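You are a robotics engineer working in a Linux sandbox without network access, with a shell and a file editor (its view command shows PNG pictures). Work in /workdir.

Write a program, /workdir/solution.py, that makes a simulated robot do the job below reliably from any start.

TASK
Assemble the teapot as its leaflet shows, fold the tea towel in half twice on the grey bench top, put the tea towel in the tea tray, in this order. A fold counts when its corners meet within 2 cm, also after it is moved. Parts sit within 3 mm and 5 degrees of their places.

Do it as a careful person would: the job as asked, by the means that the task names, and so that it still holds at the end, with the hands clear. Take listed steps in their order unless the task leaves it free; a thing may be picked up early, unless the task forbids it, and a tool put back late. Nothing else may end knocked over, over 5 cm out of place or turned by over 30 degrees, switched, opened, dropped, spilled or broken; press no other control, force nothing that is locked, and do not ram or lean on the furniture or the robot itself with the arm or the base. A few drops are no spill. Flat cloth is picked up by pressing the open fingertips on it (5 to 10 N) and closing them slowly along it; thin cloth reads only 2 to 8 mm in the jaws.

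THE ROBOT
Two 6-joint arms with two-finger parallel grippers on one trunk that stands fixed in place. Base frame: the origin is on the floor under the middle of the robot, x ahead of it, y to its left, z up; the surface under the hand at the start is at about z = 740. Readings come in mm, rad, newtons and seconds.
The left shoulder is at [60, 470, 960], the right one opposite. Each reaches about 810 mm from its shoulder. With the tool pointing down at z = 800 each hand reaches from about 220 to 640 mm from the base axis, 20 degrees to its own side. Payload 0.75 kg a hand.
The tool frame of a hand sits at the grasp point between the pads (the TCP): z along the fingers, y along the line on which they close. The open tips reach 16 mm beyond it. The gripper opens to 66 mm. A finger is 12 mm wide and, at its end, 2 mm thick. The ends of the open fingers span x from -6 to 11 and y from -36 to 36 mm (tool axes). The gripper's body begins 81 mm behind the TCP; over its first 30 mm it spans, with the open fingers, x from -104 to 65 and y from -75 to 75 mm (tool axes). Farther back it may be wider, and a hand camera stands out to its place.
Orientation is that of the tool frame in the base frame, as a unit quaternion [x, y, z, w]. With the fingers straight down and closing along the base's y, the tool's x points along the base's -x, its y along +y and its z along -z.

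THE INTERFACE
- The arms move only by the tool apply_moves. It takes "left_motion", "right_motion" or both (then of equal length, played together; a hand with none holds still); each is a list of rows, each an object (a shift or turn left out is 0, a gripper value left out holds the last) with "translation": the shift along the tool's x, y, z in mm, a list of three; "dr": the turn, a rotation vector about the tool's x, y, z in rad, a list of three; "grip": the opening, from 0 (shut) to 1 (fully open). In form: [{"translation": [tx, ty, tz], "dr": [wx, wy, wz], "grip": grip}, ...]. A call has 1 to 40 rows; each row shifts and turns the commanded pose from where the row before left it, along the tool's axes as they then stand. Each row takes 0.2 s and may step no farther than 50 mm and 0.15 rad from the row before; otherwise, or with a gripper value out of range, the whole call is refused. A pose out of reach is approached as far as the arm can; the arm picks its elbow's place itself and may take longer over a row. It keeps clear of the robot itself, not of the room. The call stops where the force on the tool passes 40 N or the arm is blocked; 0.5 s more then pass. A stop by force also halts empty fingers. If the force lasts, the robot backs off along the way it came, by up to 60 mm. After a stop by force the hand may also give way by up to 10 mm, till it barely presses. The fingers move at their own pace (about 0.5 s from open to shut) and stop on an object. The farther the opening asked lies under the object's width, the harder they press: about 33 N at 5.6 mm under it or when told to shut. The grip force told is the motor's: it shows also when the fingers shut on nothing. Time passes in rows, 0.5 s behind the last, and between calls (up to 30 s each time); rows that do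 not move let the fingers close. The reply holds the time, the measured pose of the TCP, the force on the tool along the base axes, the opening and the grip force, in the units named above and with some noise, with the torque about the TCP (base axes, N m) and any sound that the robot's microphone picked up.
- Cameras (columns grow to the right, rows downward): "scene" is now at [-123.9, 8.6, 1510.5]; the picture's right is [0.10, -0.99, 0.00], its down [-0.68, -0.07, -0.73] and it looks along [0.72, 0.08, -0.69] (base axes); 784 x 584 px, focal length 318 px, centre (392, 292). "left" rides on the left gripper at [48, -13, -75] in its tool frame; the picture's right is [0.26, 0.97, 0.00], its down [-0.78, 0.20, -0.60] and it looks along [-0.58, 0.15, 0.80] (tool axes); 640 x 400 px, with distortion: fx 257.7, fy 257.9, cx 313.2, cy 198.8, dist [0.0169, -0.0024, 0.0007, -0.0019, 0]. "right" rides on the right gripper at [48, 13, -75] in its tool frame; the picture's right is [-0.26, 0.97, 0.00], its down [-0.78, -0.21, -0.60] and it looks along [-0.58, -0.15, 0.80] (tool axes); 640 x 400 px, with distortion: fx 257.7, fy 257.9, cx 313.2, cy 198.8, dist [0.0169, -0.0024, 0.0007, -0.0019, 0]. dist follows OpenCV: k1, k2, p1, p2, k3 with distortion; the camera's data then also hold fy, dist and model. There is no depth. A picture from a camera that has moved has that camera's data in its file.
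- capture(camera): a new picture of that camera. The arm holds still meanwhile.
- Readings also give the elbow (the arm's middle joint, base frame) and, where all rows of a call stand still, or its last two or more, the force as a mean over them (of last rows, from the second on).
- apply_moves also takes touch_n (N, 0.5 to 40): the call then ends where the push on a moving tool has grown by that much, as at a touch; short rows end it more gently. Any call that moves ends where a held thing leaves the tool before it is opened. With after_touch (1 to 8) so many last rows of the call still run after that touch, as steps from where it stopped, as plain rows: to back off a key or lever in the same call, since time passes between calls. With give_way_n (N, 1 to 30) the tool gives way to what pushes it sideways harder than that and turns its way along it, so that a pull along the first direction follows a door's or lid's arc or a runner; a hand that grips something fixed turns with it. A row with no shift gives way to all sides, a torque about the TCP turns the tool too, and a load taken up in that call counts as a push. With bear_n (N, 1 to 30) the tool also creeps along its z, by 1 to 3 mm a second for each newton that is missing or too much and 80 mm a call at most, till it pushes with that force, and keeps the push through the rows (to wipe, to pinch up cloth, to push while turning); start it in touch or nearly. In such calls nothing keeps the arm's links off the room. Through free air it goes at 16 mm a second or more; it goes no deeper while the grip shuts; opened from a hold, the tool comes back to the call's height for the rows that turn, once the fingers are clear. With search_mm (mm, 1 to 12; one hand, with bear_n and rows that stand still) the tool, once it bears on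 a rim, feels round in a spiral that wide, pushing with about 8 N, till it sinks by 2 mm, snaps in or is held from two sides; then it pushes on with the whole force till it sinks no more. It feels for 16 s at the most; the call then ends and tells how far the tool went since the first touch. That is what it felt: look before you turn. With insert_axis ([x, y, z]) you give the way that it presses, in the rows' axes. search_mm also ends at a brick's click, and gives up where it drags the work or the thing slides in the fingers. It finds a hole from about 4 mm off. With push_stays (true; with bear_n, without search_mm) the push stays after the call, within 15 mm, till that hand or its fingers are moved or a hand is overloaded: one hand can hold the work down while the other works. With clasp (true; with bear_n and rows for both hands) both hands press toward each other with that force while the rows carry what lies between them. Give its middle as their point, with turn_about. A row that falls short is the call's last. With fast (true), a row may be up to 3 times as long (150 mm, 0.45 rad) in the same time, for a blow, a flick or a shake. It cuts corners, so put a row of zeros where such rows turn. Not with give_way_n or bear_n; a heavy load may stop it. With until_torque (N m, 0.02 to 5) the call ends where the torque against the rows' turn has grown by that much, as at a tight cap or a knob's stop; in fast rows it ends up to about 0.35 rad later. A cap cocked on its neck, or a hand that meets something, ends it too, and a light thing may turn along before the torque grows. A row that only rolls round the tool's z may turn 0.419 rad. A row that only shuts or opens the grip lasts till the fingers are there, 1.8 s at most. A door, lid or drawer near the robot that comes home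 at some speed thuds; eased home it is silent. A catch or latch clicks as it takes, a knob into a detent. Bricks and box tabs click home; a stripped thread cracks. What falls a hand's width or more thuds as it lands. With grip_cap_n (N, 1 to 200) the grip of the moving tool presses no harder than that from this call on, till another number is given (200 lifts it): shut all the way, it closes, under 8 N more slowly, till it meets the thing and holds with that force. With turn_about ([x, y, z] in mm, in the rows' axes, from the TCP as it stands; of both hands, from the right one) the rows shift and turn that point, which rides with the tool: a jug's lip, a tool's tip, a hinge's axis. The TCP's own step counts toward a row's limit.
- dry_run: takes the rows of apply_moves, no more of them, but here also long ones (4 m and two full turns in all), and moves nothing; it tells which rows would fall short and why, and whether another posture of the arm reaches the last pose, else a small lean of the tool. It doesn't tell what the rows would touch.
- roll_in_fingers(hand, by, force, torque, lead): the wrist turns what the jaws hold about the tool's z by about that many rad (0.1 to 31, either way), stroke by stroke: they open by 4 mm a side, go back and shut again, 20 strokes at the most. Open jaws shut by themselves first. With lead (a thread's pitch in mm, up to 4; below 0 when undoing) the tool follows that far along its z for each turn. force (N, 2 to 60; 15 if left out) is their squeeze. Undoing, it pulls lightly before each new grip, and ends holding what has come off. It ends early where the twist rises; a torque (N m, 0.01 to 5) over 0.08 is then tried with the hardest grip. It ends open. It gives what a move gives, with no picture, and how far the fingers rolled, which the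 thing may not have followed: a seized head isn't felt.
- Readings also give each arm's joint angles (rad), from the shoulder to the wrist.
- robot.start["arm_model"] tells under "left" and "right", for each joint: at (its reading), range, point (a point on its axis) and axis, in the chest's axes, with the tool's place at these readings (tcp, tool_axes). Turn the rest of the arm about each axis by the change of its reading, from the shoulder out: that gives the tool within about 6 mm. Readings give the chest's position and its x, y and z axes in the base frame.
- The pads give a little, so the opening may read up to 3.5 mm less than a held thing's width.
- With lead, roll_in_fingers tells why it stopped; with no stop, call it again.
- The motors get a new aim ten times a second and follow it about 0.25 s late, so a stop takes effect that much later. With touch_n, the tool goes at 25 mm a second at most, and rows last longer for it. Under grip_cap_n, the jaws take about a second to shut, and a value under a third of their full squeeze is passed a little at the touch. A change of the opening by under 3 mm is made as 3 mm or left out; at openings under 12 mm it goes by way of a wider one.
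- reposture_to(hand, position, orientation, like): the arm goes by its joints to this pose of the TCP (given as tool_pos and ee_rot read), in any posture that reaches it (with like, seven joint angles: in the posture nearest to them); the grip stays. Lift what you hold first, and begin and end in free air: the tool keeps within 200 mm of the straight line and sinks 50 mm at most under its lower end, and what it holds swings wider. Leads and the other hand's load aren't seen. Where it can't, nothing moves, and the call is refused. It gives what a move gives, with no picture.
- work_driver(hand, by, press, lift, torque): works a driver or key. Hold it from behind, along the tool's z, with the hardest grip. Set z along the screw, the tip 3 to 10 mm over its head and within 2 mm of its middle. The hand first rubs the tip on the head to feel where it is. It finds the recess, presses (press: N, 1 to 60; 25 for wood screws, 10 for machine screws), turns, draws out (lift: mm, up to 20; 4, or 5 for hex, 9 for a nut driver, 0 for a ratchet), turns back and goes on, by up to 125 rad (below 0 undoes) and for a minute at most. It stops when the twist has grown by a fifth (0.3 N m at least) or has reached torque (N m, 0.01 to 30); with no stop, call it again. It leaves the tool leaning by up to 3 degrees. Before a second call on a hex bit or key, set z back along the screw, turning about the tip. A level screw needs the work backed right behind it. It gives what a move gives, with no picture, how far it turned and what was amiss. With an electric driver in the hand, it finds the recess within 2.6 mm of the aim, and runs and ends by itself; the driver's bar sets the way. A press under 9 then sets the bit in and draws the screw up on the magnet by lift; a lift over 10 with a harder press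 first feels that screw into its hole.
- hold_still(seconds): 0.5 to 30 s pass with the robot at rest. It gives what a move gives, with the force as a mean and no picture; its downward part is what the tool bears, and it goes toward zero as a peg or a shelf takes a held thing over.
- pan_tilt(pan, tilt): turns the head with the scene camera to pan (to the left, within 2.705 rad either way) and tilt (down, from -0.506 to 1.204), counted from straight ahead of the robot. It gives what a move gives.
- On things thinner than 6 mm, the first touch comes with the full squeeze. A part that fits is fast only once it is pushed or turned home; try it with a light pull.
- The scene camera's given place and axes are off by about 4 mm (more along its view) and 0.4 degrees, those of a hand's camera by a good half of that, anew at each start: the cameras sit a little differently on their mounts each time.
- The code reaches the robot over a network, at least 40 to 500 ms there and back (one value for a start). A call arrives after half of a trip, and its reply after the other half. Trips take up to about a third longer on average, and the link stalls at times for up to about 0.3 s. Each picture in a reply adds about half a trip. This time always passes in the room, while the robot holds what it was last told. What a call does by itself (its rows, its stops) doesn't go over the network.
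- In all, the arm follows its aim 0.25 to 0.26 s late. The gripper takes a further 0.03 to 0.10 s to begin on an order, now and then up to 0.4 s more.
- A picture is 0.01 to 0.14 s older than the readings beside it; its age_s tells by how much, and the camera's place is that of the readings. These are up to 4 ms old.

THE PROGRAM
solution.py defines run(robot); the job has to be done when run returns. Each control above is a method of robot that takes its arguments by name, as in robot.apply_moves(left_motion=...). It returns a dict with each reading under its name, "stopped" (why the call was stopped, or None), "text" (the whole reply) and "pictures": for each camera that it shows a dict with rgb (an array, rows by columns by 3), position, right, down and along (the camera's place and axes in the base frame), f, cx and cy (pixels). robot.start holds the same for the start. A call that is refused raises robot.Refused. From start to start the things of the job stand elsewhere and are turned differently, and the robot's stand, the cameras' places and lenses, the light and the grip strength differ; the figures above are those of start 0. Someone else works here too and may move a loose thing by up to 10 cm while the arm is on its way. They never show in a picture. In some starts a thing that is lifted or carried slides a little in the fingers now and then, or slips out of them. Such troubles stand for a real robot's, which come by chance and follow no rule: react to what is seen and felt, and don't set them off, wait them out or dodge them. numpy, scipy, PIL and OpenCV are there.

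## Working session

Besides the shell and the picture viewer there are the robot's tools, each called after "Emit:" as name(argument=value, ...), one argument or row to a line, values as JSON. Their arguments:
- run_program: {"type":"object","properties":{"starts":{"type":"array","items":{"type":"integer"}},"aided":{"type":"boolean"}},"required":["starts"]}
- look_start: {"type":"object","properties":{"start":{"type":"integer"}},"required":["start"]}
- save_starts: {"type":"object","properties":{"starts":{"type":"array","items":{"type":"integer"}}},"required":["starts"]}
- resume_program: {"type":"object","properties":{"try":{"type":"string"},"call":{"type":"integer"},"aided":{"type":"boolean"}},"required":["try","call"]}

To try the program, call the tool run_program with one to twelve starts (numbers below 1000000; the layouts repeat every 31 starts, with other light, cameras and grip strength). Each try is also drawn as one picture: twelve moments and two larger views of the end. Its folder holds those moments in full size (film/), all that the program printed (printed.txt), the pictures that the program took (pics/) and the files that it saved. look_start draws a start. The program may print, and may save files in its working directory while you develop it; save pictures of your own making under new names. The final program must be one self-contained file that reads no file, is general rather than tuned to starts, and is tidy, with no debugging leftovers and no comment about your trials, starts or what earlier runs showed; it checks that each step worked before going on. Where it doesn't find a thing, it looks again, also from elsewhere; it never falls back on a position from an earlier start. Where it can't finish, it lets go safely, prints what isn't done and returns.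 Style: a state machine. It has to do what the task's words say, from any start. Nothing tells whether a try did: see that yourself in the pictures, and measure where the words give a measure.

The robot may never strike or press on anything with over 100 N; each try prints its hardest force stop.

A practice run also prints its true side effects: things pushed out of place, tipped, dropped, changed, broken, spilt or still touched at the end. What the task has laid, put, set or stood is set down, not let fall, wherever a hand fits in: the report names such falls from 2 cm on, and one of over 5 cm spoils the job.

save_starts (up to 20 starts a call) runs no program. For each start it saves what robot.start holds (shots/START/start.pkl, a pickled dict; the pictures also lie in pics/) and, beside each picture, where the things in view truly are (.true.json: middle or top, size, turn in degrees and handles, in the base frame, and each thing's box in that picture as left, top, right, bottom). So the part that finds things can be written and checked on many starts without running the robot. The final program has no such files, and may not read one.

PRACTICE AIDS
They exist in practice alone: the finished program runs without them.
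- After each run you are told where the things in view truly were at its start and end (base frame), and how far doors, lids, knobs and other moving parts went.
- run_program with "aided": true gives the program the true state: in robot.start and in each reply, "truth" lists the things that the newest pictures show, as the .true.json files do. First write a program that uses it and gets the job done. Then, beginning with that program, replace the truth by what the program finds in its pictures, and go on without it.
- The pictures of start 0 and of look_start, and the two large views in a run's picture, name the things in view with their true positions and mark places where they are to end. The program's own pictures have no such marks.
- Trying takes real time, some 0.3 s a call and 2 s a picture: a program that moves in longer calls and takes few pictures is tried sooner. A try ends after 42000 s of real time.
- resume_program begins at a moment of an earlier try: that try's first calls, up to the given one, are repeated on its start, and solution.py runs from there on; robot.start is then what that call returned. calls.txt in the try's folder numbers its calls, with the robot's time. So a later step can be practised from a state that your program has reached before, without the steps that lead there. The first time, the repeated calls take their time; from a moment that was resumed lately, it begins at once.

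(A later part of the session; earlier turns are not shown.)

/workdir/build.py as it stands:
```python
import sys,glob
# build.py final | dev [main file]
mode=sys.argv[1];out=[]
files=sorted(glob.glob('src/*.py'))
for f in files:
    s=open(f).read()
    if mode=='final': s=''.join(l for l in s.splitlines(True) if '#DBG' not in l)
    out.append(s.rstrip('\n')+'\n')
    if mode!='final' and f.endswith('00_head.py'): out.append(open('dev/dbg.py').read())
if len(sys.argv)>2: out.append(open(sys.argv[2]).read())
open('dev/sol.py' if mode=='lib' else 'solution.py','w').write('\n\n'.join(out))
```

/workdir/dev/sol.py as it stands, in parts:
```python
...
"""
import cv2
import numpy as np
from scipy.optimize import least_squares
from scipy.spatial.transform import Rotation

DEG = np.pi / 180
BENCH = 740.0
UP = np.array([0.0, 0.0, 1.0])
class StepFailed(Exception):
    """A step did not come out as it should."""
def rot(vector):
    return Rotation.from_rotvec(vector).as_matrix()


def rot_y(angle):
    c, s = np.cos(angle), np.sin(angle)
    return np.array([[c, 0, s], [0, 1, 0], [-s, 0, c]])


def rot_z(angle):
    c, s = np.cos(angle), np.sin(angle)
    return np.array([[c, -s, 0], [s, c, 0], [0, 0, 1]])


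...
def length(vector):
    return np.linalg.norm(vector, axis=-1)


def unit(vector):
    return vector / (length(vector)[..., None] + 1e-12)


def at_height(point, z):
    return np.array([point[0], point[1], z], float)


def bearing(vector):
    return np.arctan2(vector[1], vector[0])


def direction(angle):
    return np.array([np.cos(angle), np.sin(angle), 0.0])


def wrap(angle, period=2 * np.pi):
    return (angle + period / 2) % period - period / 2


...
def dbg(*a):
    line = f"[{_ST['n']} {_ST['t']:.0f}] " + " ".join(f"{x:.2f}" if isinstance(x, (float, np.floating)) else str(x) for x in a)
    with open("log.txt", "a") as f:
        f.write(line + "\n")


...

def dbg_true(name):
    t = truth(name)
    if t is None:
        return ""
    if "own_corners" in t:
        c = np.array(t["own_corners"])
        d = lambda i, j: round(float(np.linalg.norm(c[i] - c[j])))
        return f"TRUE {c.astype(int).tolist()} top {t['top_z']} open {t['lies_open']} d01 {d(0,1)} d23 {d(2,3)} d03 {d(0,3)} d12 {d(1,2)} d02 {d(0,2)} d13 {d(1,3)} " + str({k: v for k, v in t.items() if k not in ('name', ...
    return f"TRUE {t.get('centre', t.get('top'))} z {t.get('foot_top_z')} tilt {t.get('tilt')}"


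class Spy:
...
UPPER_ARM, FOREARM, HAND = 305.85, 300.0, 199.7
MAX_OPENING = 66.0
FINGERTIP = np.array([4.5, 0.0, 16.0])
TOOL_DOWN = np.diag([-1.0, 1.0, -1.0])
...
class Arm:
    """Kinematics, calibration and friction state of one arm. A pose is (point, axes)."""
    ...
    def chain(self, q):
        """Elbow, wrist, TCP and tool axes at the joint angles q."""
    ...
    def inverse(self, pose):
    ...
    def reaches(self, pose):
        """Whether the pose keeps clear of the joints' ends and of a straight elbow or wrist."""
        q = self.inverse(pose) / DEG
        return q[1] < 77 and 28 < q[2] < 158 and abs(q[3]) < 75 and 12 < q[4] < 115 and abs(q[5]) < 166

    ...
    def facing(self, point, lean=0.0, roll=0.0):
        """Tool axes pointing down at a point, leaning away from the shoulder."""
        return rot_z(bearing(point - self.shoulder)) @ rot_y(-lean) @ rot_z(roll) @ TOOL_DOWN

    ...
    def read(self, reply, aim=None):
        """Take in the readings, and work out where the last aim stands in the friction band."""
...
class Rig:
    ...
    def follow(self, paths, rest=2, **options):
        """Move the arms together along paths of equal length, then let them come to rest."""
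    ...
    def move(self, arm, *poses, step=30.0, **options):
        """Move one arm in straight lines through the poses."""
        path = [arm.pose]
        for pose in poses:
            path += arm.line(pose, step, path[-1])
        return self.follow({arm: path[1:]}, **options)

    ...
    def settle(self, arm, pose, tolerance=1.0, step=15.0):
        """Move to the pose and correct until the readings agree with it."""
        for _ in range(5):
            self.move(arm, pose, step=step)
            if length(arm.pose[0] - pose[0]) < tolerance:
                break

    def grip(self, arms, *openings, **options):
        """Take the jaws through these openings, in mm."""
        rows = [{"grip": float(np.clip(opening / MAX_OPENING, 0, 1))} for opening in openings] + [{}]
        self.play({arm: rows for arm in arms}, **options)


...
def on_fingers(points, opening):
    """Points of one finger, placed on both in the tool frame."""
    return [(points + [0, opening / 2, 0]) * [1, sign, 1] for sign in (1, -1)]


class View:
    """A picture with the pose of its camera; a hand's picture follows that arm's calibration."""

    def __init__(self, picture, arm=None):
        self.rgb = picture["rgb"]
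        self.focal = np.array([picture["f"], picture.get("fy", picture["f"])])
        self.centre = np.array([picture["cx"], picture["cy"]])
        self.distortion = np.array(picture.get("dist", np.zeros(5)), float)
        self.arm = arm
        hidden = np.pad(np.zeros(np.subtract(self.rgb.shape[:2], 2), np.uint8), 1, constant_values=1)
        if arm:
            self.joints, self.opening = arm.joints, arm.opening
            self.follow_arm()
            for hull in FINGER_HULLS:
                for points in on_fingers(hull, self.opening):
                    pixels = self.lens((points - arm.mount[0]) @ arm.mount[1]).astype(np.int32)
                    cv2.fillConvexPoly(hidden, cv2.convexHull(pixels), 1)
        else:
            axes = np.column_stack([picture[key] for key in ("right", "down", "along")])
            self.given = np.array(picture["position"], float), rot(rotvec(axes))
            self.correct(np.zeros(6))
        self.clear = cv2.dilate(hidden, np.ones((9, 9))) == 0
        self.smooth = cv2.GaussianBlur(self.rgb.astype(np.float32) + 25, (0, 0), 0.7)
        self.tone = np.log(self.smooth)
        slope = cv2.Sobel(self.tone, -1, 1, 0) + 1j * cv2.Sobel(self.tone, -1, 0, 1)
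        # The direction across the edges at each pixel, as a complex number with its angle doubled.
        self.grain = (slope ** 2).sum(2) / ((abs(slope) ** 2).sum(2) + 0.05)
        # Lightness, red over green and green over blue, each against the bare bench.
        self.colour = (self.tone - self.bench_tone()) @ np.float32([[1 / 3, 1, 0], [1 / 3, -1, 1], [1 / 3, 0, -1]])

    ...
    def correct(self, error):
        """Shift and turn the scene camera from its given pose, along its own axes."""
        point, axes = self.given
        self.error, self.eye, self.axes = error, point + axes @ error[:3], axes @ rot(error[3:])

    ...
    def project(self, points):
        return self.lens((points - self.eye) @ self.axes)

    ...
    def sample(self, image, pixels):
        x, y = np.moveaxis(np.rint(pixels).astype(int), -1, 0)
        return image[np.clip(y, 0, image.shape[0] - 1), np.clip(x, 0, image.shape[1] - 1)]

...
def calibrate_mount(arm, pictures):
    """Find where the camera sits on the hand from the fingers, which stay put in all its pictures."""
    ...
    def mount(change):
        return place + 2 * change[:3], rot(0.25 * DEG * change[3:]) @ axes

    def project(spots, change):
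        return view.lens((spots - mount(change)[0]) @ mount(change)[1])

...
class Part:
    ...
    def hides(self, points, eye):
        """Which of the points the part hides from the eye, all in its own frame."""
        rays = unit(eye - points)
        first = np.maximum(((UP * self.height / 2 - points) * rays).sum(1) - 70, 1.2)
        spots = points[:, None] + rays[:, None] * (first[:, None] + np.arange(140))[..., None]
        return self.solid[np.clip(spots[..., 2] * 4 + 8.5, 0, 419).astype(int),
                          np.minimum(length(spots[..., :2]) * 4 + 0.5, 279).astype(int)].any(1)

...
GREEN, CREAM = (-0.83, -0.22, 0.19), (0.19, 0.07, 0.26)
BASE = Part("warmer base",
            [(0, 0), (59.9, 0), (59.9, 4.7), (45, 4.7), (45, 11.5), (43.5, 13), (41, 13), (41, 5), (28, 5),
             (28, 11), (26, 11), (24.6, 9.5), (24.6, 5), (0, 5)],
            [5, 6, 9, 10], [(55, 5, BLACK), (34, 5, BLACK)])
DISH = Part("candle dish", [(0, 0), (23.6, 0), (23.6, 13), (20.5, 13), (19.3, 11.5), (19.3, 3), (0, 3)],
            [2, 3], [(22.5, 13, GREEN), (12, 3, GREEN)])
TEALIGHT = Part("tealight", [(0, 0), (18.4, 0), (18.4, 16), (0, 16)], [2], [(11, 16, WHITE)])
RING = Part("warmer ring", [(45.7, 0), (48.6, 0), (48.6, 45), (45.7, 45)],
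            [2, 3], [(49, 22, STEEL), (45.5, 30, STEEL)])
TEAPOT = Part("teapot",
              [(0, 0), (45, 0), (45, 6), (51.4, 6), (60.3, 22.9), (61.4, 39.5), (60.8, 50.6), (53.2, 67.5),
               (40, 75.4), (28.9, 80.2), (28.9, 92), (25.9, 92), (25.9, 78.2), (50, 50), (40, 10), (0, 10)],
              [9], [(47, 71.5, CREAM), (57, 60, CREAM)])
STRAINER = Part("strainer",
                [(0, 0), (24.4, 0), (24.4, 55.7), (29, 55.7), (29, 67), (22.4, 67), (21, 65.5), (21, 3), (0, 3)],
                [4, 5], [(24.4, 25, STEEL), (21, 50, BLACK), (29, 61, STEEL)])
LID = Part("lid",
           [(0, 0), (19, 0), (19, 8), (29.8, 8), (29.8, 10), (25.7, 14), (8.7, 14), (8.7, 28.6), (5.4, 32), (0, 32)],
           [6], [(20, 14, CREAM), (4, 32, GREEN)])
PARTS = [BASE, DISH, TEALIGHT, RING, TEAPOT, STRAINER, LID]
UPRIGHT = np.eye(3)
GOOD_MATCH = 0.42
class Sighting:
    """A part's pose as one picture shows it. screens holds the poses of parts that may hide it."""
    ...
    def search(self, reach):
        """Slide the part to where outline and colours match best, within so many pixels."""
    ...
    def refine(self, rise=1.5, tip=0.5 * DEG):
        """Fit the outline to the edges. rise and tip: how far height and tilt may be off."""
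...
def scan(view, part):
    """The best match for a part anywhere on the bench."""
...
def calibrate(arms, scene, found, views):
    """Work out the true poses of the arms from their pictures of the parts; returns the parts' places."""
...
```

View /tmp/m.png

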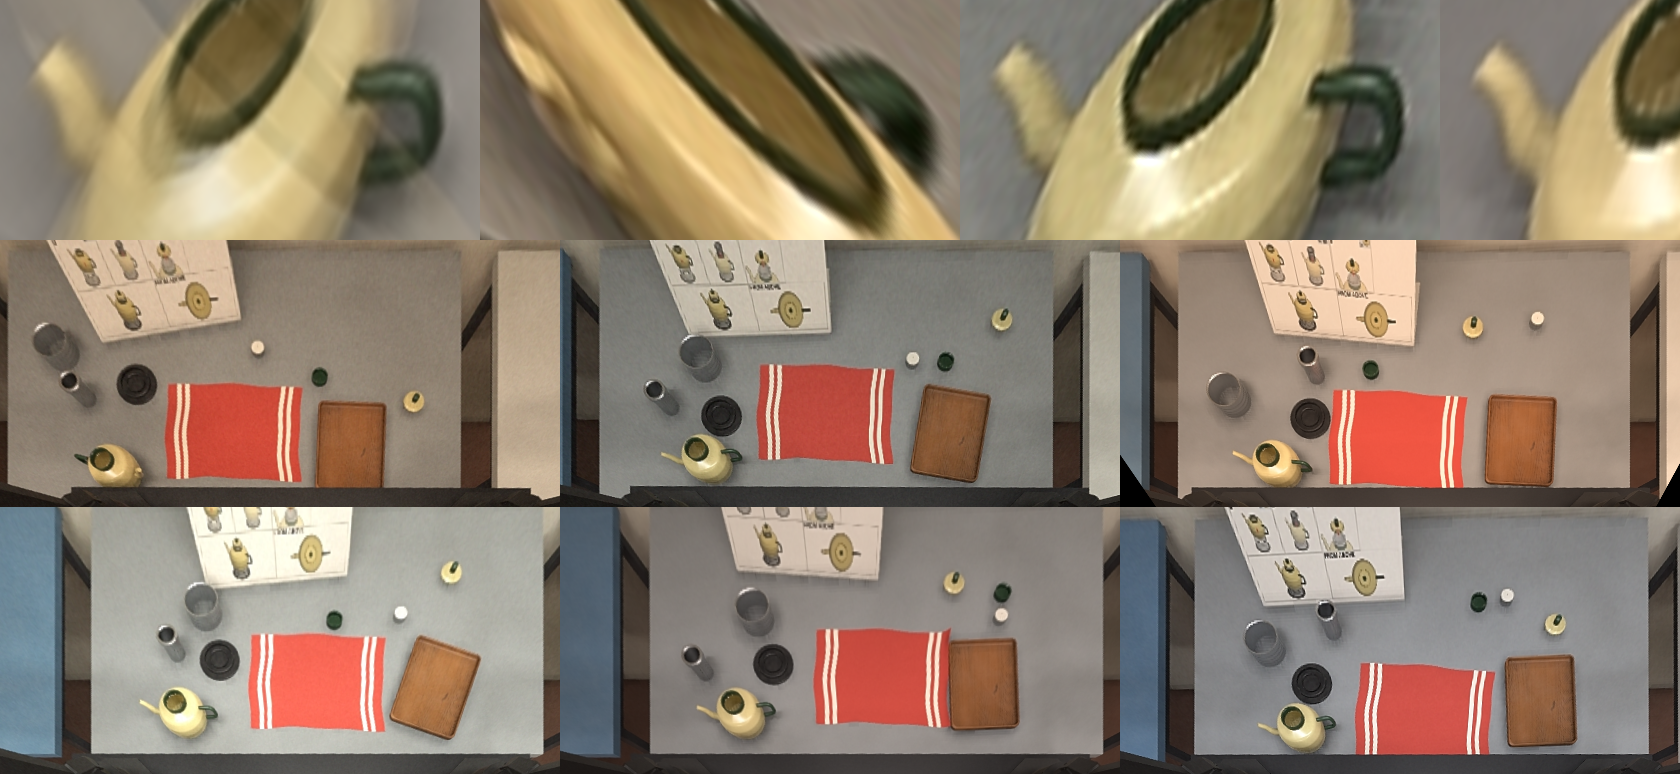

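```bash
cd /workdir && cat > src/50_bench.py <<'E'
# ---------------------------------------------------------------- what stands on the bench

RED, WOOD = (-0.21, 0.77, 0.09), (-0.31, 0.34, 0.33)
TOWEL_SIZE = np.array([282.0, 402.0])
TRAY_FLOOR = BENCH + 6
SQUARE = np.array([[-1, -1, 1], [1, -1, 1], [1, 1, 1], [-1, 1, 1]])
TOWEL_SHAPE = SQUARE * [*TOWEL_SIZE / 2, 2]
TRAY_SHAPE = SQUARE * [132, 101, 14]
LEAFLET_SHAPE = np.array([[0, -210, 0], [125, -210, 265], [125, 210, 265], [0, 210, 0]])
# The teapot's handle and spout: distance from its axis toward the handle, and height.
HANDLE = np.array([(68, 68), (80, 70), (93, 62), (95, 45), (90, 30), (75, 24)])
SPOUT = np.array([(-73, 32), (-81, 50), (-88, 68), (-95, 81)])
# Boxes round the hand: x from and to, half width beyond the half opening, z from and to.
FINGER_BOXES = [(-7, 12, 9, 0, 16), (-14, 17, 18, -20, 0), (-30, 22, 35, -81, -20)]
BODY_BOX = (-104, 65, 75, -200, -81)
FOREARM_RADIUS = 45
DECK = np.mgrid[172:173, -700:701:25, BENCH:900:30].reshape(3, -1).T


def likeness(view, colour):
    return np.exp(-(((view.colour - colour) / [0.6, 0.22, 0.16]) ** 2).sum(2))


def along_sides(corners, count):
    shares = ((np.arange(count) + 0.5) / count)[:, None, None]
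    return (corners + (np.roll(corners, -1, 0) - corners) * shares).reshape(-1, 3)


def inset(corners, point):
    """How far a point lies inside a convex outline whose corners run anticlockwise."""
    inward = np.cross(UP, unit(np.roll(corners, -1, 0) - corners))
    return ((point - corners) * inward).sum(1).min()


def fit_rectangle(view, image, shape):
    """Where on the bench the shape has the image high inside and low outside: corners and contrast."""
    rim = along_sides(shape, 10)
    inward = np.tile(unit(np.roll(shape, 1, 0) - shape), (10, 1))
    trials = np.mgrid[250:830:30, -720:721:30, -85:90:10].reshape(3, -1).T
    for margin in (30, 12, 6, 4):
        turns = np.array([rot_z(yaw * DEG).T for yaw in trials[:, 2]])
        places = (trials * [1, 1, 0] + BENCH * UP)[:, None]
        inner, outer = [view.sample(image, view.project(places + (rim + inward * side) @ turns))
                        for side in (margin, -margin)]
        contrast = (inner - outer).mean(1)
        best = contrast.argmax()
        trials = trials[best] + np.mgrid[-4:5, -4:5, -4:5].reshape(3, -1).T * [1, 1, 0.3] * margin / 4
    return places[best] + shape @ turns[best], contrast[best]


def handle_bearing(view, foot):
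    angles = np.arange(0, 360, 2) * DEG
    match = 0
    for line, colour in ((HANDLE, GREEN), (SPOUT, CREAM)):
        points = np.array([foot + line[:, :1] * direction(angle) + line[:, 1:] * UP for angle in angles])
        beside = ~TEAPOT.hides(points.reshape(-1, 3) - foot + 150 * unit(points.reshape(-1, 3) - view.eye),
                               view.eye - foot).reshape(len(angles), -1)
        match += ((view.sample(likeness(view, colour), view.project(points)) - 0.3) * beside).sum(1)
    return angles[(match + np.roll(match, 1) + np.roll(match, -1)).argmax()]


def surface(part, handle=0.0):
    """Points all over a part, in its own frame."""
    circle = np.array([direction(angle) for angle in np.arange(0, 360, 20) * DEG])
    points = [r * circle + z * UP for r, z in part.section[:part.section[:, 1].argmax() + 1]] + [[part.height * UP]]
    if part is TEAPOT:
        points += [[(r + 7 * np.sign(r)) * direction(handle) + (z + 7) * UP for r, z in (*HANDLE, *SPOUT)]]
    return np.concatenate(points)


class Bench:
    """Where things were last seen, and how much room they leave."""

    def __init__(self):
        self.feet = {}
        self.handle = 0.0
        self.towel = self.tray = self.leaflet = None

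    def read_flat_things(self, view):
        paper = np.clip(view.colour[..., 0] / 0.25, 0, 1)
        for name, image, shape in (("towel", likeness(view, RED), TOWEL_SHAPE),
                                   ("tray", likeness(view, WOOD), TRAY_SHAPE), ("leaflet", paper, LEAFLET_SHAPE)):
            corners, contrast = fit_rectangle(view, image, shape)
            dbg(name, corners.mean(0), bearing(corners[3] - corners[0]) / DEG, contrast)  #DBG
            if contrast > 0.2:
                setattr(self, name, corners)

    def obstacles(self, *without):
        low, high = self.leaflet[[0, 3]], self.leaflet[[1, 2]]
        points = [DECK, along_sides(self.tray, 12) + 4 * UP]
        points += [along_sides(low + (high - low) * share, 15)[::2] for share in np.linspace(0, 1, 12)]
        points += [along_sides(self.leaflet, 15)]
        points += [foot + surface(part, self.handle) for part, foot in self.feet.items() if part not in without]
        return np.concatenate(points)


def room(arm, pose, opening, obstacles):
    """The least distance from the hand and forearm to the obstacles."""
    points = (obstacles - pose[0]) @ pose[1]
    boxes = [(x0, x1, y + opening / 2, z0, z1) for x0, x1, y, z0, z1 in FINGER_BOXES] + [BODY_BOX]
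    gaps = [length(points - np.clip(points, (x0, -y, z0), (x1, y, z1))).min() for x0, x1, y, z0, z1 in boxes]
    elbow, wrist = arm.chain(arm.inverse(pose))[:2]
    shares = np.clip((obstacles - elbow) @ (wrist - elbow) / FOREARM ** 2, 0, 1)
    return min(*gaps, length(obstacles - elbow - shares[:, None] * (wrist - elbow)).min() - FOREARM_RADIUS)


def tool_axes(heading, lean):
    """The fingers point down, leaning toward the heading, and close level across it."""
    return rot_z(heading) @ rot_y(-lean) @ TOOL_DOWN


def tips_at(point, axes):
    return point - axes @ FINGERTIP, axes


def raised(pose, height):
    return pose[0] + height * UP, pose[1]


def route(arm, goal, obstacles, load=None, step=30.0):
    """A path to the goal that rises only as far as needed. load: points of a held thing, in the tool frame."""
    near = cKDTree(obstacles)

    def free(pose):
        return (room(arm, pose, arm.opening, obstacles) > 18
                and (load is None or near.query(pose[0] + load @ pose[1].T)[0].min() > 15))

    line = [arm.pose] + arm.line(goal, step)
    lifts = np.array([next((lift for lift in range(0, 300, 15) if free(raised(pose, lift))), 300) for pose in line])
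    lifts = np.minimum(np.maximum.accumulate(lifts), np.maximum.accumulate(lifts[::-1])[::-1])
    lifts = np.max([lifts, np.append(lifts[1:], 0), np.append(0, lifts[:-1])], axis=0)
    path = line[:1]
    for pose in [*map(raised, line, lifts), goal]:
        if length(pose[0] - path[-1][0]) > 0 or pose[1] is not path[-1][1]:
            path += arm.line(pose, 1.4 * step, path[-1])
    return path[1:]
E
sed -i 's/^from scipy.spatial.transform/from scipy.spatial import cKDTree\nfrom scipy.spatial.transform/' src/00_head.py
cat > src/60_grasp.py <<'E'
# ---------------------------------------------------------------- holding the parts

# tips: height of the fingertips on the part; aside: their distance from its axis; width: what they close on;
# gap: their opening beforehand; squeeze in N; seat: height of its foot in the finished teapot;
# depth: how far it sinks into its seat; socket: the part that takes it.
Fit = namedtuple("Fit", "tips aside width gap squeeze seat depth socket")
FITS = {DISH: Fit(5.5, 0, 47.2, 64, 14, 5.0, 6, BASE),
        TEALIGHT: Fit(8.5, 0, 37.0, 54, 12, 8.0, 10, DISH),
        RING: Fit(30.0, 47.1, 3.0, 26, 25, 4.7, 8, BASE),
        TEAPOT: Fit(82.0, 0, 57.8, 66, 200, 43.7, 6, RING),
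        STRAINER: Fit(57.0, 0, 58.0, 66, 20, 80.0, 56, TEAPOT),
        LID: Fit(18.0, 0, 17.4, 40, 14, 139.0, 8, STRAINER)}
LEANS = np.arange(0, 51, 5) * DEG


def grasp_pose(arm, part, foot, axes):
    fit = FITS[part]
    return tips_at(foot + fit.tips * UP + arm.sign * fit.aside * axes[:, 1], axes)


def vantage(pose):
    """The pose from which the hand's camera sees well what the hand would hold at the given pose."""
    point, axes = pose
    return point - 50 * axes[:, 2] + 20 * unit(at_height(axes[:, 0], 0)), axes


def best_hold(arm, part, foot, lean, obstacles, headings=None):
    """The handiest tool axes for a part at a place, with their cost; that is infinite if none will do."""
    straight = bearing(foot - arm.shoulder)
    best = np.inf, None
    for heading in straight + np.arange(-135, 136, 15) * DEG if headings is None else headings:
        pose = grasp_pose(arm, part, foot, tool_axes(heading, lean))
        poses = pose, vantage(pose), raised(pose, FITS[part].depth + 20)
        if all(map(arm.reaches, poses)):
            gap = min(room(arm, each, FITS[part].gap, obstacles) for each in poses[:2])
            cost = (lean + 0.2 * abs(wrap(heading - straight))) / DEG + 3 * max(20 - gap, 0)
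            if gap > 4 and cost < best[0]:
                best = cost, pose[1]
    return best
E
cat > src/70_job.py <<'E'
# ---------------------------------------------------------------- the job

class Worker(Rig):
    """The robot with its cameras and what it knows of the bench."""

    def __init__(self, robot):
        super().__init__(robot)
        self.bench = Bench()
        self.scene_error = np.zeros(6)

    def picture(self, camera):
        return self.robot.capture(camera=camera)["pictures"][camera]

    def hand_view(self, arm):
        return View(self.picture(arm.side), arm)

    def scene_view(self):
        view = View(self.picture("scene"))
        view.correct(self.scene_error)
        return view

    def turn_head(self, attempt):
        self.robot.pan_tilt(pan=(0.05, 0.4, -0.3)[attempt % 3], tilt=0.88)

    def travel(self, arm, goal, part=None, load=None, step=35.0):
        self.follow({arm: route(arm, goal, self.bench.obstacles(part), load, step)})

    def park(self, *arms):
        """Take the hands up and aside, out of the scene camera's way."""
        for arm in arms:
            point = np.array([230, 660 * arm.sign, 1060.0])
            if length(arm.pose[0] - point) > 30:
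                lift = np.clip(1000 - arm.pose[0][2], 0, 120)
                back = 0.25 * at_height(arm.shoulder - arm.pose[0], 0) * (length(arm.shoulder - arm.pose[0]) > 450)
                high = at_height(arm.pose[0] + back, max(arm.pose[0][2], 1030))
                self.move(arm, raised(arm.pose, lift), (high, arm.facing(high)), (point, arm.facing(point)), step=40)

    def survey_pictures(self, arm, targets, swing):
        """Pictures of each target from two sides, with the joint angles at which they were taken."""
        shots = []
        for index, target in enumerate(targets):
            for side, least in ((1, 25), (-1, 50))[::(-1) ** index]:
                heading = bearing(target - arm.shoulder) + side * swing
                for slant in range(least, 70, 5):
                    axes = tool_axes(heading, min(slant - 25, 25) * DEG)
                    eye = at_height(target, 1010) - direction(heading) * (1010 - target[2]) * np.tan(slant * DEG)
                    pose = eye - axes @ arm.mount[0], axes
                    if arm.reaches(pose) and room(arm, pose, MAX_OPENING, self.bench.obstacles()) > 40:
                        self.travel(arm, pose)
                        shots.append((self.picture(arm.side), arm.joints))
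                        break
        self.park(arm)
        return shots

    def survey(self, attempt):
        """Find everything, and calibrate both arms on the parts."""
        self.grip(self.arms, MAX_OPENING)
        self.park(*self.arms)
        self.turn_head(attempt)
        bench, scene = self.bench, self.scene_view()
        found = [scan(scene, part) for part in PARTS]
        bench.read_flat_things(scene)
        missing = [s.part.name for s in found if s.merit < GOOD_MATCH]
        missing += [name for name in ("towel", "tray", "leaflet") if getattr(bench, name) is None]
        if missing:
            raise StepFailed("not found: " + ", ".join(missing))
        bench.feet = {s.part: s.foot for s in found}
        bench.handle = handle_bearing(scene, bench.feet[TEAPOT])
        views = []
        for arm in self.arms:
            targets = sorted(bench.feet.values(), key=lambda foot: length(foot - arm.shoulder))[:3 + attempt]
            shots = self.survey_pictures(arm, targets, (35 - 20 * attempt) * DEG)
            if len(shots) < 3:
                raise StepFailed(f"too few places for the {arm.side} hand to look from")
            calibrate_mount(arm, [picture for picture, _ in shots])
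            views += [View(picture, arm, joints) for picture, joints in shots]
        bench.feet = calibrate(self.arms, scene, found, views)
        self.scene_error = scene.error
        bench.read_flat_things(scene)
        dbg("handle", bench.handle / DEG - 360, [(p.name, f[:2]) for p, f in bench.feet.items()])  #DBG


class Assembly:
    """Puts the teapot together on its base, part by part."""

    def __init__(self, worker):
        self.worker, self.bench = worker, worker.bench
        self.built = [BASE]
        self.arm = self.hold = self.goal = self.axes = None

    @property
    def part(self):
        return PARTS[len(self.built)]

    @property
    def builder(self):
        return min(self.worker.arms, key=lambda arm: length(arm.shoulder - self.bench.feet[BASE]))

    @property
    def seat(self):
        fit = FITS[self.part]
        return at_height(self.bench.feet[fit.socket], self.bench.feet[BASE][2] + fit.seat)

    @property
    def landmark(self):
        """The part by which the stack is best recognised."""
        return [part for part in self.built if part.radius > 40][-1]

    def sighting(self, view, part, reach, screens=None):
        poses = {each: (foot, UPRIGHT) for each, foot in self.bench.feet.items()}
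        return Sighting(view, part, poses[part], {**poses, **(screens or {})}).search(reach)

    def shift_stack(self, foot):
        shift = at_height(foot - self.bench.feet[self.landmark], 0)
        self.bench.feet.update({part: self.bench.feet[part] + shift for part in self.built})

    def look_around(self, attempt):
        """Find the stack and the loose parts anew with the scene camera."""
        worker, feet = self.worker, self.bench.feet
        worker.park(*worker.arms)
        worker.turn_head(attempt)
        scene = worker.scene_view()
        for part in [self.landmark] + PARTS[len(self.built):]:
            seen = self.sighting(scene, part, 3).refine()
            if seen.merit < GOOD_MATCH:
                seen = scan(scene, part)
            dbg("around", part.name, seen.merit, seen.foot, dbg_true(part))  #DBG
            if seen.merit < GOOD_MATCH:
                raise StepFailed(f"the {part.name} is not to be seen")
            if part is self.landmark:
                self.shift_stack(seen.foot)
            else:
                feet[part] = seen.foot
        self.bench.handle = handle_bearing(scene, feet[TEAPOT])
        self.bench.read_flat_things(scene)

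    def measure_stack(self):
        """Look at the socket for the next part from close by."""
        worker, arm, feet, socket = self.worker, self.builder, self.bench.feet, FITS[self.part].socket
        top = feet[socket] + socket.height * UP
        obstacles = self.bench.obstacles(*self.built)
        cost, axes = min((best_hold(arm, DISH, top, lean, obstacles) for lean in LEANS), key=lambda hold: hold[0])
        if axes is None:
            raise StepFailed("the warmer base is out of reach")
        worker.travel(arm, raised(vantage(tips_at(top, axes)), 20))
        view = worker.hand_view(arm)
        seen = self.sighting(view, self.landmark, 30).refine()
        if seen.merit < GOOD_MATCH:
            raise StepFailed(f"the {self.landmark.name} is not where it was")
        self.shift_stack(seen.foot)
        feet[socket] = self.sighting(view, socket, 3).refine().foot
        dbg("stack", seen.merit, seen.foot, feet[socket], dbg_true(socket))  #DBG

    def holds(self, arm, start, end, onto):
        """The cost and the tool axes at both ends for taking the part from one place to another."""
        part, bench = self.part, self.bench
        around, beside = bench.obstacles(part, *(onto if start[2] > BENCH + 4 else [])), bench.obstacles(part, *onto)
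        best = np.inf, None, None
        for lean in LEANS:
            if 2 * lean / DEG > best[0]:
                break
            across = bench.handle + np.array([90, -90]) * DEG if part is TEAPOT else None
            cost, pick = best_hold(arm, part, start, lean, around, across)
            if pick is not None:
                if part is TEAPOT:
                    across = bearing(-pick[:, 0]) - bench.handle + np.array([-90, -60, -120]) * DEG
                more, place = best_hold(arm, part, end, lean, beside, across)
                if cost + more < best[0]:
                    best = cost + more, pick, place
        return best

    def plan(self):
        """Choose the arm and the hold: straight to the seat, or else to a spot where the builder takes over."""
        bench, foot = self.bench, self.bench.feet[self.part]
        self.arm, self.goal = self.builder, None
        cost, *self.axes = self.holds(self.arm, foot, self.seat, self.built)
        if cost < 100:
            return
        near = cKDTree(bench.obstacles(self.part)[:, :2])
        spots = [spot + 2 * UP * (inset(bench.towel, spot) > 0)
                 for spot in np.mgrid[290:560:30, -240:241:30, BENCH:BENCH + 1].reshape(3, -1).T
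                 if abs(inset(bench.towel, spot)) > 45 and inset(bench.tray, spot) < 0 and near.query(spot[:2])[0] > 80]
        spots.sort(key=lambda spot: abs(length((spot - self.builder.shoulder)[:2]) - 520) + 0.1 * spot[0])
        giver = min(self.worker.arms, key=lambda arm: length(arm.shoulder - foot))
        for spot in spots:
            first, *axes = self.holds(giver, foot, spot, [])
            if first < cost and self.holds(self.builder, spot, self.seat, self.built)[0] < min(cost, 120):
                self.arm, self.goal, self.axes = giver, spot, axes
                return
        if cost == np.inf:
            raise StepFailed(f"no hand can take the {self.part.name} to its place")

    def check_hold(self):
        """See that the part is in the fingers, and note how it lies there."""
        arm, part = self.arm, self.part
        view = self.worker.hand_view(arm)
        point, axes = view.tool
        seen = Sighting(view, part, (point + axes @ self.hold[0], axes @ self.hold[1])).search(12).refine(3, 4 * DEG)
        dbg("hold", part.name, arm.opening, seen.merit, seen.foot, seen.tilt / DEG, (seen.foot - point) @ axes - self.hold[0], dbg_true(part))  #DBG
        if seen.merit < 0.3 or arm.opening < FITS[part].width - 6:
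            self.hold = None
            raise StepFailed(f"the {part.name} is not in the fingers")
        self.hold = (seen.foot - point) @ axes, axes.T @ seen.axes
        return seen

    def pick(self):
        worker, arm, part, fit = self.worker, self.arm, self.part, FITS[self.part]
        dbg("plan", part.name, arm.side, self.goal, [(round(bearing(-a[:, 0]) / DEG), round(np.arccos(-a[2, 2]) / DEG)) for a in self.axes])  #DBG
        worker.park(*(other for other in worker.arms if other is not arm))
        worker.grip([arm], MAX_OPENING, grip_cap_n=fit.squeeze)
        worker.travel(arm, vantage(grasp_pose(arm, part, self.bench.feet[part], self.axes[0])))
        seen = self.sighting(worker.hand_view(arm), part, 30).refine()
        dbg("seen", part.name, seen.merit, seen.foot, dbg_true(part))  #DBG
        if seen.merit < GOOD_MATCH:
            raise StepFailed(f"the {part.name} is not where it was")
        self.bench.feet[part] = seen.foot
        grasp = grasp_pose(arm, part, seen.foot, self.axes[0])
        worker.grip([arm], fit.gap)
        worker.move(arm, raised(grasp, 25), raised(grasp, 15), step=12)
        worker.settle(arm, raised(grasp, 14), 1.5, 4)
        worker.settle(arm, grasp, 1.2, 4)
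        worker.grip([arm], *np.linspace(fit.gap, fit.width, 4)[1:], 0, grip_cap_n=fit.squeeze)
        self.hold = (seen.foot - grasp[0]) @ grasp[1], grasp[1].T
        worker.shift(arm, 20 * UP, step=6)
        self.check_hold()

    def holding_at(self, foot, lean=1.0):
        """The pose that has the held part upright with its foot at this point."""
        axes = self.axes[1]
        axes = rot(lean * np.cross(axes @ self.hold[1][:, 2], UP)) @ axes
        return foot - axes @ self.hold[0], axes

    def carry_to(self, pose):
        load = self.hold[0] + surface(self.part, self.bench.handle) @ self.hold[1].T
        self.worker.travel(self.arm, pose, self.part, load, step=20)

    def carry(self):
        """Take the part over its seat, and see on the way whether the stack still stands where it did."""
        arm, fit = self.arm, FITS[self.part]
        above = raised(self.holding_at(self.seat), fit.depth + 20)
        back, aside = unit(at_height(above[1][:, 0], 0)), above[1][:, 1]
        obstacles = self.bench.obstacles(self.part)
        shifts = [30 * back + 30 * UP, 150 * back, 110 * aside + 40 * UP, -110 * aside + 40 * UP, 200 * back + 80 * UP]
        for shift in shifts[self.part is TEAPOT:]:
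            pose = above[0] + shift, above[1]
            if arm.reaches(pose) and room(arm, pose, arm.opening, obstacles) > 15:
                self.carry_to(pose)
                held = self.check_hold()
                seen = self.sighting(held.view, self.landmark, 30, {self.part: (held.foot, held.axes)}).refine()
                dbg("stack?", seen.merit, seen.share, seen.foot - self.bench.feet[self.landmark])  #DBG
                if seen.merit > 0.35:
                    if length(seen.foot - self.bench.feet[self.landmark]) > 5:
                        self.shift_stack(seen.foot)
                    self.carry_to(raised(self.holding_at(self.seat), fit.depth + 20))
                    return
        raise StepFailed(f"the {self.landmark.name} is not where it was")

    def release(self, foot):
        worker, arm, fit = self.worker, self.arm, FITS[self.part]
        worker.grip([arm], fit.width + 4, min(fit.width + 14, MAX_OPENING))
        self.hold, self.bench.feet[self.part] = None, foot
        pose = arm.pose
        worker.shift(arm, 22 * UP, step=6)
        worker.grip([arm], MAX_OPENING)
        worker.move(arm, vantage(pose))

    def set_down(self):
        """Stand the part on the spot where the other hand takes it over."""
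        self.carry_to(raised(self.holding_at(self.goal), 18))
        self.check_hold()
        self.worker.move(self.arm, self.holding_at(self.goal), step=4)
        self.release(self.goal)

    def insert(self):
        worker, arm, fit = self.worker, self.arm, FITS[self.part]
        spare = max(fit.depth + 1 - fit.tips, 0)
        for miss in [(0, 0), (0, 0), (2, 0), (-2, 0), (0, 2), (0, -2)]:
            self.check_hold()
            home = self.holding_at(self.seat + [*miss, 0])
            worker.settle(arm, raised(home, fit.depth + 4), 1.0, 5)
            worker.move(arm, raised(home, max(fit.depth - 10, spare)), step=2)
            entered = arm.pose[0][2] - home[0][2] < max(fit.depth - 10, spare) + 2.2
            dbg("insert", arm.pose[0] - home[0], arm.force)  #DBG
            if entered:
                if fit.depth - 10 > spare:
                    worker.move(arm, raised(home, spare), step=5)
                return self.release(self.seat)
            worker.move(arm, raised(home, fit.depth + 8), step=4)
        raise StepFailed(f"the {self.part.name} does not go into its seat")

    def check_seat(self):
        part, seat = self.part, self.seat
        seen = self.sighting(self.worker.hand_view(self.arm), part, 20).refine(5, 4 * DEG)
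        dbg("SEATED", part.name, seen.merit, seen.foot - seat, seen.tilt / DEG, dbg_true(part), dbg_true(FITS[part].socket))  #DBG
        self.bench.feet[part] = seen.foot
        if seen.merit < 0.3 or length(seen.foot - seat) > 3.5 or seen.tilt > 4.5 * DEG:
            raise StepFailed(f"the {part.name} does not sit in its place")
        if part is TEAPOT:
            self.bench.handle += bearing(self.axes[1][:, 0]) - bearing(self.axes[0][:, 0])
        self.built.append(part)
E
python3 - <<'E'
s=open('/workdir/src/20_view.py').read()
s=s.replace("def __init__(self, picture, arm=None):","def __init__(self, picture, arm=None, joints=None):").replace("self.joints, self.opening = arm.joints, arm.opening","self.joints = arm.joints if joints is None else joints").replace("on_fingers(hull, self.opening)","on_fingers(hull, arm.opening)")
open('/workdir/src/20_view.py','w').write(s)
s=open('/workdir/src/00_head.py').read()
s=s.replace("import cv2\n","from collections import namedtuple\n\nimport cv2\n")
open('/workdir/src/00_head.py','w').write(s)
s=open('/workdir/src/10_arm.py').read()
s=s.replace('''        for _ in range(5):
            self.move(arm, pose, step=step)
            if length(arm.pose[0] - pose[0]) < tolerance:
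                break
''','''        for _ in range(5):
            if length(arm.pose[0] - pose[0]) < tolerance:
                break
            self.move(arm, pose, step=step)
''')
open('/workdir/src/10_arm.py','w').write(s)
s=open('/workdir/dev/dbg.py').read()
s=s.replace('''def dbg_true(name):
''','''def dbg_true(name):
    name = name if isinstance(name, str) else name.name.split()[-1]
''')
open('/workdir/dev/dbg.py','w').write(s)
E
cat > dev/asm.py <<'E'
def run(robot):
    w=Worker(Spy(robot));w.survey(0);a=Assembly(w);fails=0
    while len(a.built)<7 and fails<2:
        try:
            a.plan()
            if a.goal is None: a.worker.park(w.right);a.measure_stack()
            a.pick()
            if a.goal is None: a.carry();a.insert();a.check_seat()
            else: a.set_down()
        except StepFailed as e:
            dbg('FAILED',e);fails+=1
            if a.hold: return
            a.look_around(0)
    w.park(*w.arms);w.scene_view()
E
python3 build.py lib; cat > /tmp/t.py <<'E'
import sys,json,glob,os;sys.path.insert(0,'dev')
from sol import *
import sol
sol.dbg=lambda *a:print(*[round(x,2) if isinstance(x,(float,np.floating)) else x for x in a],end=' | ')
class W: pass
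for f in sorted(glob.glob('runs/008*/d.pkl')):
    d=pickle.load(open(f,'rb'));c=pickle.load(open(f[:-5]+'cal.pkl','rb'));T={t['name'].split()[-1]:t for t in d['truth']}
    v=View(d['scene']);v.correct(c[2]);w=W();w.arms=Arm('left'),Arm('right');b=w.bench=Bench();t0=time.time();print(f[9:-6],end=' ');b.read_flat_things(v)
    b.feet={p:c[3][p.name] for p in PARTS};b.handle=handle_bearing(v,b.feet[TEAPOT]);print(round(wrap(b.handle)/DEG),T['teapot']['yaw'],round(time.time()-t0,1))
    a=Assembly(w)
    while len(a.built)<7:
        a.plan();print('  ',a.part.name[-5:],a.arm.side[0],'' if a.goal is None else a.goal[:2],[round(bearing(-x[:,0])/DEG) for x in a.axes],round(np.arccos(-a.axes[0][2,2])/DEG),end='')
        if a.goal is None: b.feet[a.part]=a.seat;a.built.append(a.part)
        else: b.feet[a.part]=a.goal
    print(' t',round(time.time()-t0,1))
E
python3 /tmp/t.py
```

```text
start11 towel [386.5 202.5 742. ] 89.5 0.43 | tray [ 346.  -148.5  754. ] 89.05 0.39 | leaflet [751.2 396.9 872.5] 99.15 0.6 | 76 76.0 0.7
    dish r [380.  60.] [40, 59] 15    dish l  [-52, 2] 0   light l  [-31, 2] 25    ring l  [68, 2] 0   eapot l  [-14, 150] 0   ainer l  [6, 2] 0   lid r [380.  60.] [18, 59] 10   lid l  [-52, 2] 0 t 0.9
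start19 towel [430. -51. 742.] 87.7 0.37 | tray [ 407.5 -396.   754. ] 70.5 0.54 | leaflet [798.3  77.  872.5] 94.55 0.54 | -94 -93.0 0.6
    dish r [380.  60.] [34, 59] 25    dish l  [-52, -28] 0   light r [380.  60.] [17, 59] 10   light l  [-52, -28] 0    ring l  [27, -43] 0   eapot l  [-4, -30] 0   ainer l  [-88, -28] 25   lid r [380.  60.] [2, 59] 35   lid l  [-52, -28] 0 t 1.1
start25 towel [442.  109.5 742. ] 88.15 0.44 | tray [ 371.5 -265.5  754. ] 79.15 0.48 | leaflet [737.  299.5 872.5] 90.95 0.7 | -86 -85.0 0.6
    dish r [380.  60.] [22, 59] 10    dish l  [-52, -8] 0   light r [380.  60.] [31, 59] 10   light l  [-52, -8] 0    ring l  [-1, -8] 0   eapot l  [4, 0] 0   ainer l  [43, -8] 0   lid r [380.  60.] [4, 59] 20   lid l  [-52, -8] 0 t 1.0
start27 towel [ 452.5 -133.5  742. ] 88.15 0.38 | tray [ 419.5 -363.   754. ] 91.4 0.57 | leaflet [817.8 152.5 872.5] 85.45 0.62 | -86 -85.0 0.6
    dish r [440. 120.] [-11, 57] 40    dish l  [-43, -26] 0   light r [440. 120.] [-24, 57] 40   light l  [-43, -26] 0    ring l  [-1, -26] 0   eapot l  [4, -30] 0   ainer l  [-1, -26] 0   lid r [410. 120.] [16, 59] 30   lid l  [-135, -26] 0 t 1.1
start3 towel [406.  -64.5 742. ] 84.1 0.37 | tray [ 346. -378.  754.] 89.05 0.39 | leaflet [774.5  97.6 872.5] 88.7 0.57 | -110 -110.0 0.7
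    dish r [380.  60.] [39, 59] 25    dish l  [-52, -27] 0   light r [380.  60.] [5, 59] 10   light l  [-52, -27] 0    ring l  [-2, -27] 0   eapot l  [-20, -30] 0   ainer l  [-24, -27] 5   lid r [380.  60.] [-15, 59] 10   lid l  [-52, -27] 0 t 1.0
start4 towel [349. -96. 742.] 80.05 0.39 | tray [ 328.  -457.5  754. ] 86.8 0.45 | leaflet [754.2 102.7 872.5] 80.95 0.5 | -98 -99.0 0.6
    dish r [290.   0.] [31, 79] 5    dish l  [-64, -37] 0   light r [290.   0.] [21, 94] 35   light l  [-64, -37] 0    ring l  [-16, -37] 0   eapot l  [-8, -30] 0   ainer l  [-2, -37] 0   lid r [290.   0.] [-5, 64] 0   lid l  [-64, -37] 0 t 1.0
start6 towel [365.5  73.5 742. ] 87.25 0.45 | tray [ 350.5 -295.5  754. ] 87.7 0.62 | leaflet [721.6 221.1 872.5] 83.65 0.61 | -96 -97.0 0.6
    dish l  [-33, -21] 5   light r [290.   0.] [11, 94] 25   light l  [-64, -21] 0    ring l  [12, -21] 0   eapot l  [-6, -30] 0   ainer l  [-18, -21] 0   lid r [290.   0.] [27, 109] 40   lid l  [-64, -21] 0 t 0.9
start8 towel [338.5  -7.5 742. ] 83.65 0.44 | tray [ 370.  -355.5  754. ] 91.4 0.62 | leaflet [754.9 264.  872.5] 92.75 0.69 | -82 -82.0 0.6
    dish r [290.   0.] [11, 94] 30    dish l  [-64, -22] 0   light r [290.   0.] [19, 79] 20   light l  [-64, -22] 0    ring l  [-2, -22] 0   eapot l  [8, -30] 0   ainer l  [-22, -22] 0   lid r [290.   0.] [7, 64] 0   lid l  [-64, -22] 0 t 1.0
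```

```bash
cd /workdir && python3 - <<'E'
s=open('src/50_bench.py').read()
s=s.replace('''        for name, image, shape in (("towel", likeness(view, RED), TOWEL_SHAPE),
                                   ("tray", likeness(view, WOOD), TRAY_SHAPE), ("leaflet", paper, LEAFLET_SHAPE)):
''','''        cloth = cv2.morphologyEx(likeness(view, RED), cv2.MORPH_CLOSE, np.ones((15, 15)))
        for name, image, shape in (("towel", cloth, TOWEL_SHAPE), ("tray", likeness(view, WOOD), TRAY_SHAPE),
                                   ("leaflet", paper, LEAFLET_SHAPE)):
''')
open('src/50_bench.py','w').write(s)
E
python3 build.py dev dev/asm.py
```

```text
(no output)
```

Emit:
run_program(
  starts=[8,19,27],
  aided=true,
)

```text
start 8: the program crashed; ended at 128 s after 48 calls; force stops 0; side effects: tt dish is still touched; picture: runs/009_start8/film.png
truly, at the start (base frame, mm): teapot warmer base middle [431.0, 325.0, 746.0], turned -92.0 degrees; candle dish middle [668.0, -172.0, 746.0], turned 175.0 degrees; tealight middle [679.0, -254.0, 748.0], turned 100.0 degrees; warmer ring middle [532.0, 453.0, 762.0], turned 90.0 degrees; enamel teapot middle [277.0, 340.0, 786.0], turned -82.0 degrees; tea strainer middle [586.0, 260.0, 773.0], turned 126.0 degrees; teapot lid middle [600.0, -397.0, 756.0], turned -158.0 degrees; tea towel middle [342.0, -10.0, 741.0], its own corners [[184.0, -207.0, 741.0], [465.0, -223.0, 741.0], [493.0, 179.0, 741.0], [212.0, 194.0, 744.0]], 100% lying open; grey bench top top [550.0, 0.0, 740.0], turned -90.0 degrees; tray top [371.0, -353.0, 746.0], turned -88.0 degrees; tea tray middle [371.0, -353.0, 749.0], turned -88.0 degrees
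truly, at the end (base frame, mm): teapot warmer base middle [431.0, 325.0, 746.0], turned -92.0 degrees; candle dish middle [226.0, -658.0, 1046.0], turned 126.0 degrees; tealight middle [679.0, -254.0, 748.0], turned 100.0 degrees; warmer ring middle [532.0, 453.0, 762.0], turned 90.0 degrees; enamel teapot middle [277.0, 340.0, 786.0], turned -82.0 degrees; tea strainer middle [586.0, 260.0, 773.0], turned 126.0 degrees; teapot lid middle [600.0, -397.0, 756.0], turned -158.0 degrees; tea towel middle [342.0, -10.0, 741.0], its own corners [[184.0, -207.0, 741.0], [465.0, -223.0, 741.0], [493.0, 179.0, 741.0], [212.0, 194.0, 744.0]], 100% lying open; grey bench top top [550.0, 0.0, 740.0], turned -90.0 degrees; tray top [371.0, -353.0, 746.0], turned -88.0 degrees
Traceback (most recent call last):
  File "solution.py", line 1164, in run
    a.pick()
    ~~~~~~^^
  File "solution.py", line 1080, in pick
    self.check_hold()
    ~~~~~~~~~~~~~~~^^
  File "solution.py", line 1057, in check_hold
    raise StepFailed(f"the {part.name} is not in the fingers")
<run_path>.StepFailed: the candle dish is not in the fingers

During handling of the above exception, another exception occurred:

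Traceback (most recent call last):
  File "solution.py", line 1170, in run
    a.look_around(0)
    ~~~~~~~~~~~~~^^^
  File "solution.py", line 984, in look_around
    raise StepFailed(f"the {part.name} is not to be seen")
<run_path>.StepFailed: the candle dish is not to be seen

start 19: the program ran to its end; ended at 221 s after 108 calls; force stops 0; side effects: tt dish is still touched; picture: runs/009_start19/film.png
truly, at the start (base frame, mm): teapot warmer base middle [499.0, 242.0, 746.0], turned -80.0 degrees; candle dish middle [614.0, -101.0, 746.0], turned -106.0 degrees; tealight middle [628.0, -295.0, 748.0], turned -111.0 degrees; warmer ring middle [637.0, 284.0, 762.0], turned 87.0 degrees; enamel teapot middle [319.0, 336.0, 786.0], turned -93.0 degrees; tea strainer middle [518.0, 369.0, 773.0], turned 123.0 degrees; teapot lid middle [753.0, -448.0, 756.0], turned 83.0 degrees; tea towel middle [435.0, -49.0, 741.0], its own corners [[286.0, -254.0, 742.0], [568.0, -256.0, 741.0], [577.0, 147.0, 741.0], [295.0, 149.0, 744.0]], 100% lying open; grey bench top top [600.0, -50.0, 740.0], turned -90.0 degrees; tray top [410.0, -398.0, 746.0], turned -109.0 degrees; tea tray middle [410.0, -398.0, 749.0], turned -109.0 degrees
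truly, at the end (base frame, mm): teapot warmer base middle [499.0, 242.0, 746.0], turned -80.0 degrees; candle dish middle [499.0, 239.0, 759.0], turned -48.0 degrees; tealight middle [628.0, -295.0, 748.0], turned -111.0 degrees; warmer ring middle [637.0, 284.0, 762.0], turned 87.0 degrees; enamel teapot middle [319.0, 336.0, 786.0], turned -93.0 degrees; tea strainer middle [518.0, 369.0, 773.0], turned 123.0 degrees; teapot lid middle [753.0, -448.0, 756.0], turned 83.0 degrees; tea towel middle [435.0, -49.0, 741.0], its own corners [[286.0, -254.0, 742.0], [568.0, -256.0, 741.0], [577.0, 147.0, 741.0], [295.0, 149.0, 744.0]], 100% lying open; grey bench top top [600.0, -50.0, 740.0], turned -90.0 degrees; tray top [410.0, -398.0, 746.0], turned -109.0 degrees; teapot leaflet middle [827.0, 79.0, 873.0], turned -84.0 degrees; tea tray middle [410.0, -398.0, 749.0], turned -109.0 degrees

start 27: the program ran to its end; ended at 202 s after 90 calls; force stops 0; side effects: none; picture: runs/009_start27/film.png
truly, at the start (base frame, mm): teapot warmer base middle [485.0, 259.0, 746.0], turned -88.0 degrees; candle dish middle [695.0, -423.0, 746.0], turned -178.0 degrees; tealight middle [621.0, -415.0, 748.0], turned 20.0 degrees; warmer ring middle [618.0, 305.0, 762.0], turned 88.0 degrees; enamel teapot middle [316.0, 340.0, 786.0], turned -85.0 degrees; tea strainer middle [460.0, 461.0, 773.0], turned 160.0 degrees; teapot lid middle [722.0, -278.0, 756.0], turned -74.0 degrees; tea towel middle [448.0, -65.0, 741.0], its own corners [[300.0, -268.0, 748.0], [579.0, -265.0, 760.0], [590.0, 130.0, 741.0], [309.0, 132.0, 743.0]], 100% lying open; grey bench top top [600.0, -50.0, 740.0], turned -90.0 degrees; tray top [420.0, -364.0, 746.0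], turned -88.0 degrees; tea tray middle [420.0, -364.0, 749.0], turned -88.0 degrees
truly, at the end (base frame, mm): teapot warmer base middle [485.0, 259.0, 746.0], turned -88.0 degrees; candle dish middle [485.0, 259.0, 753.0], turned -97.0 degrees; tealight middle [621.0, -415.0, 748.0], turned 20.0 degrees; warmer ring middle [618.0, 305.0, 762.0], turned 88.0 degrees; enamel teapot middle [316.0, 340.0, 786.0], turned -85.0 degrees; tea strainer middle [460.0, 461.0, 773.0], turned 160.0 degrees; teapot lid middle [722.0, -278.0, 756.0], turned -74.0 degrees; tea towel middle [448.0, -62.0, 741.0], its own corners [[296.0, -263.0, 741.0], [576.0, -265.0, 759.0], [592.0, 131.0, 741.0], [311.0, 135.0, 743.0]], 100% lying open; grey bench top top [600.0, -50.0, 740.0], turned -90.0 degrees; tray top [420.0, -364.0, 746.0], turned -88.0 degrees
```

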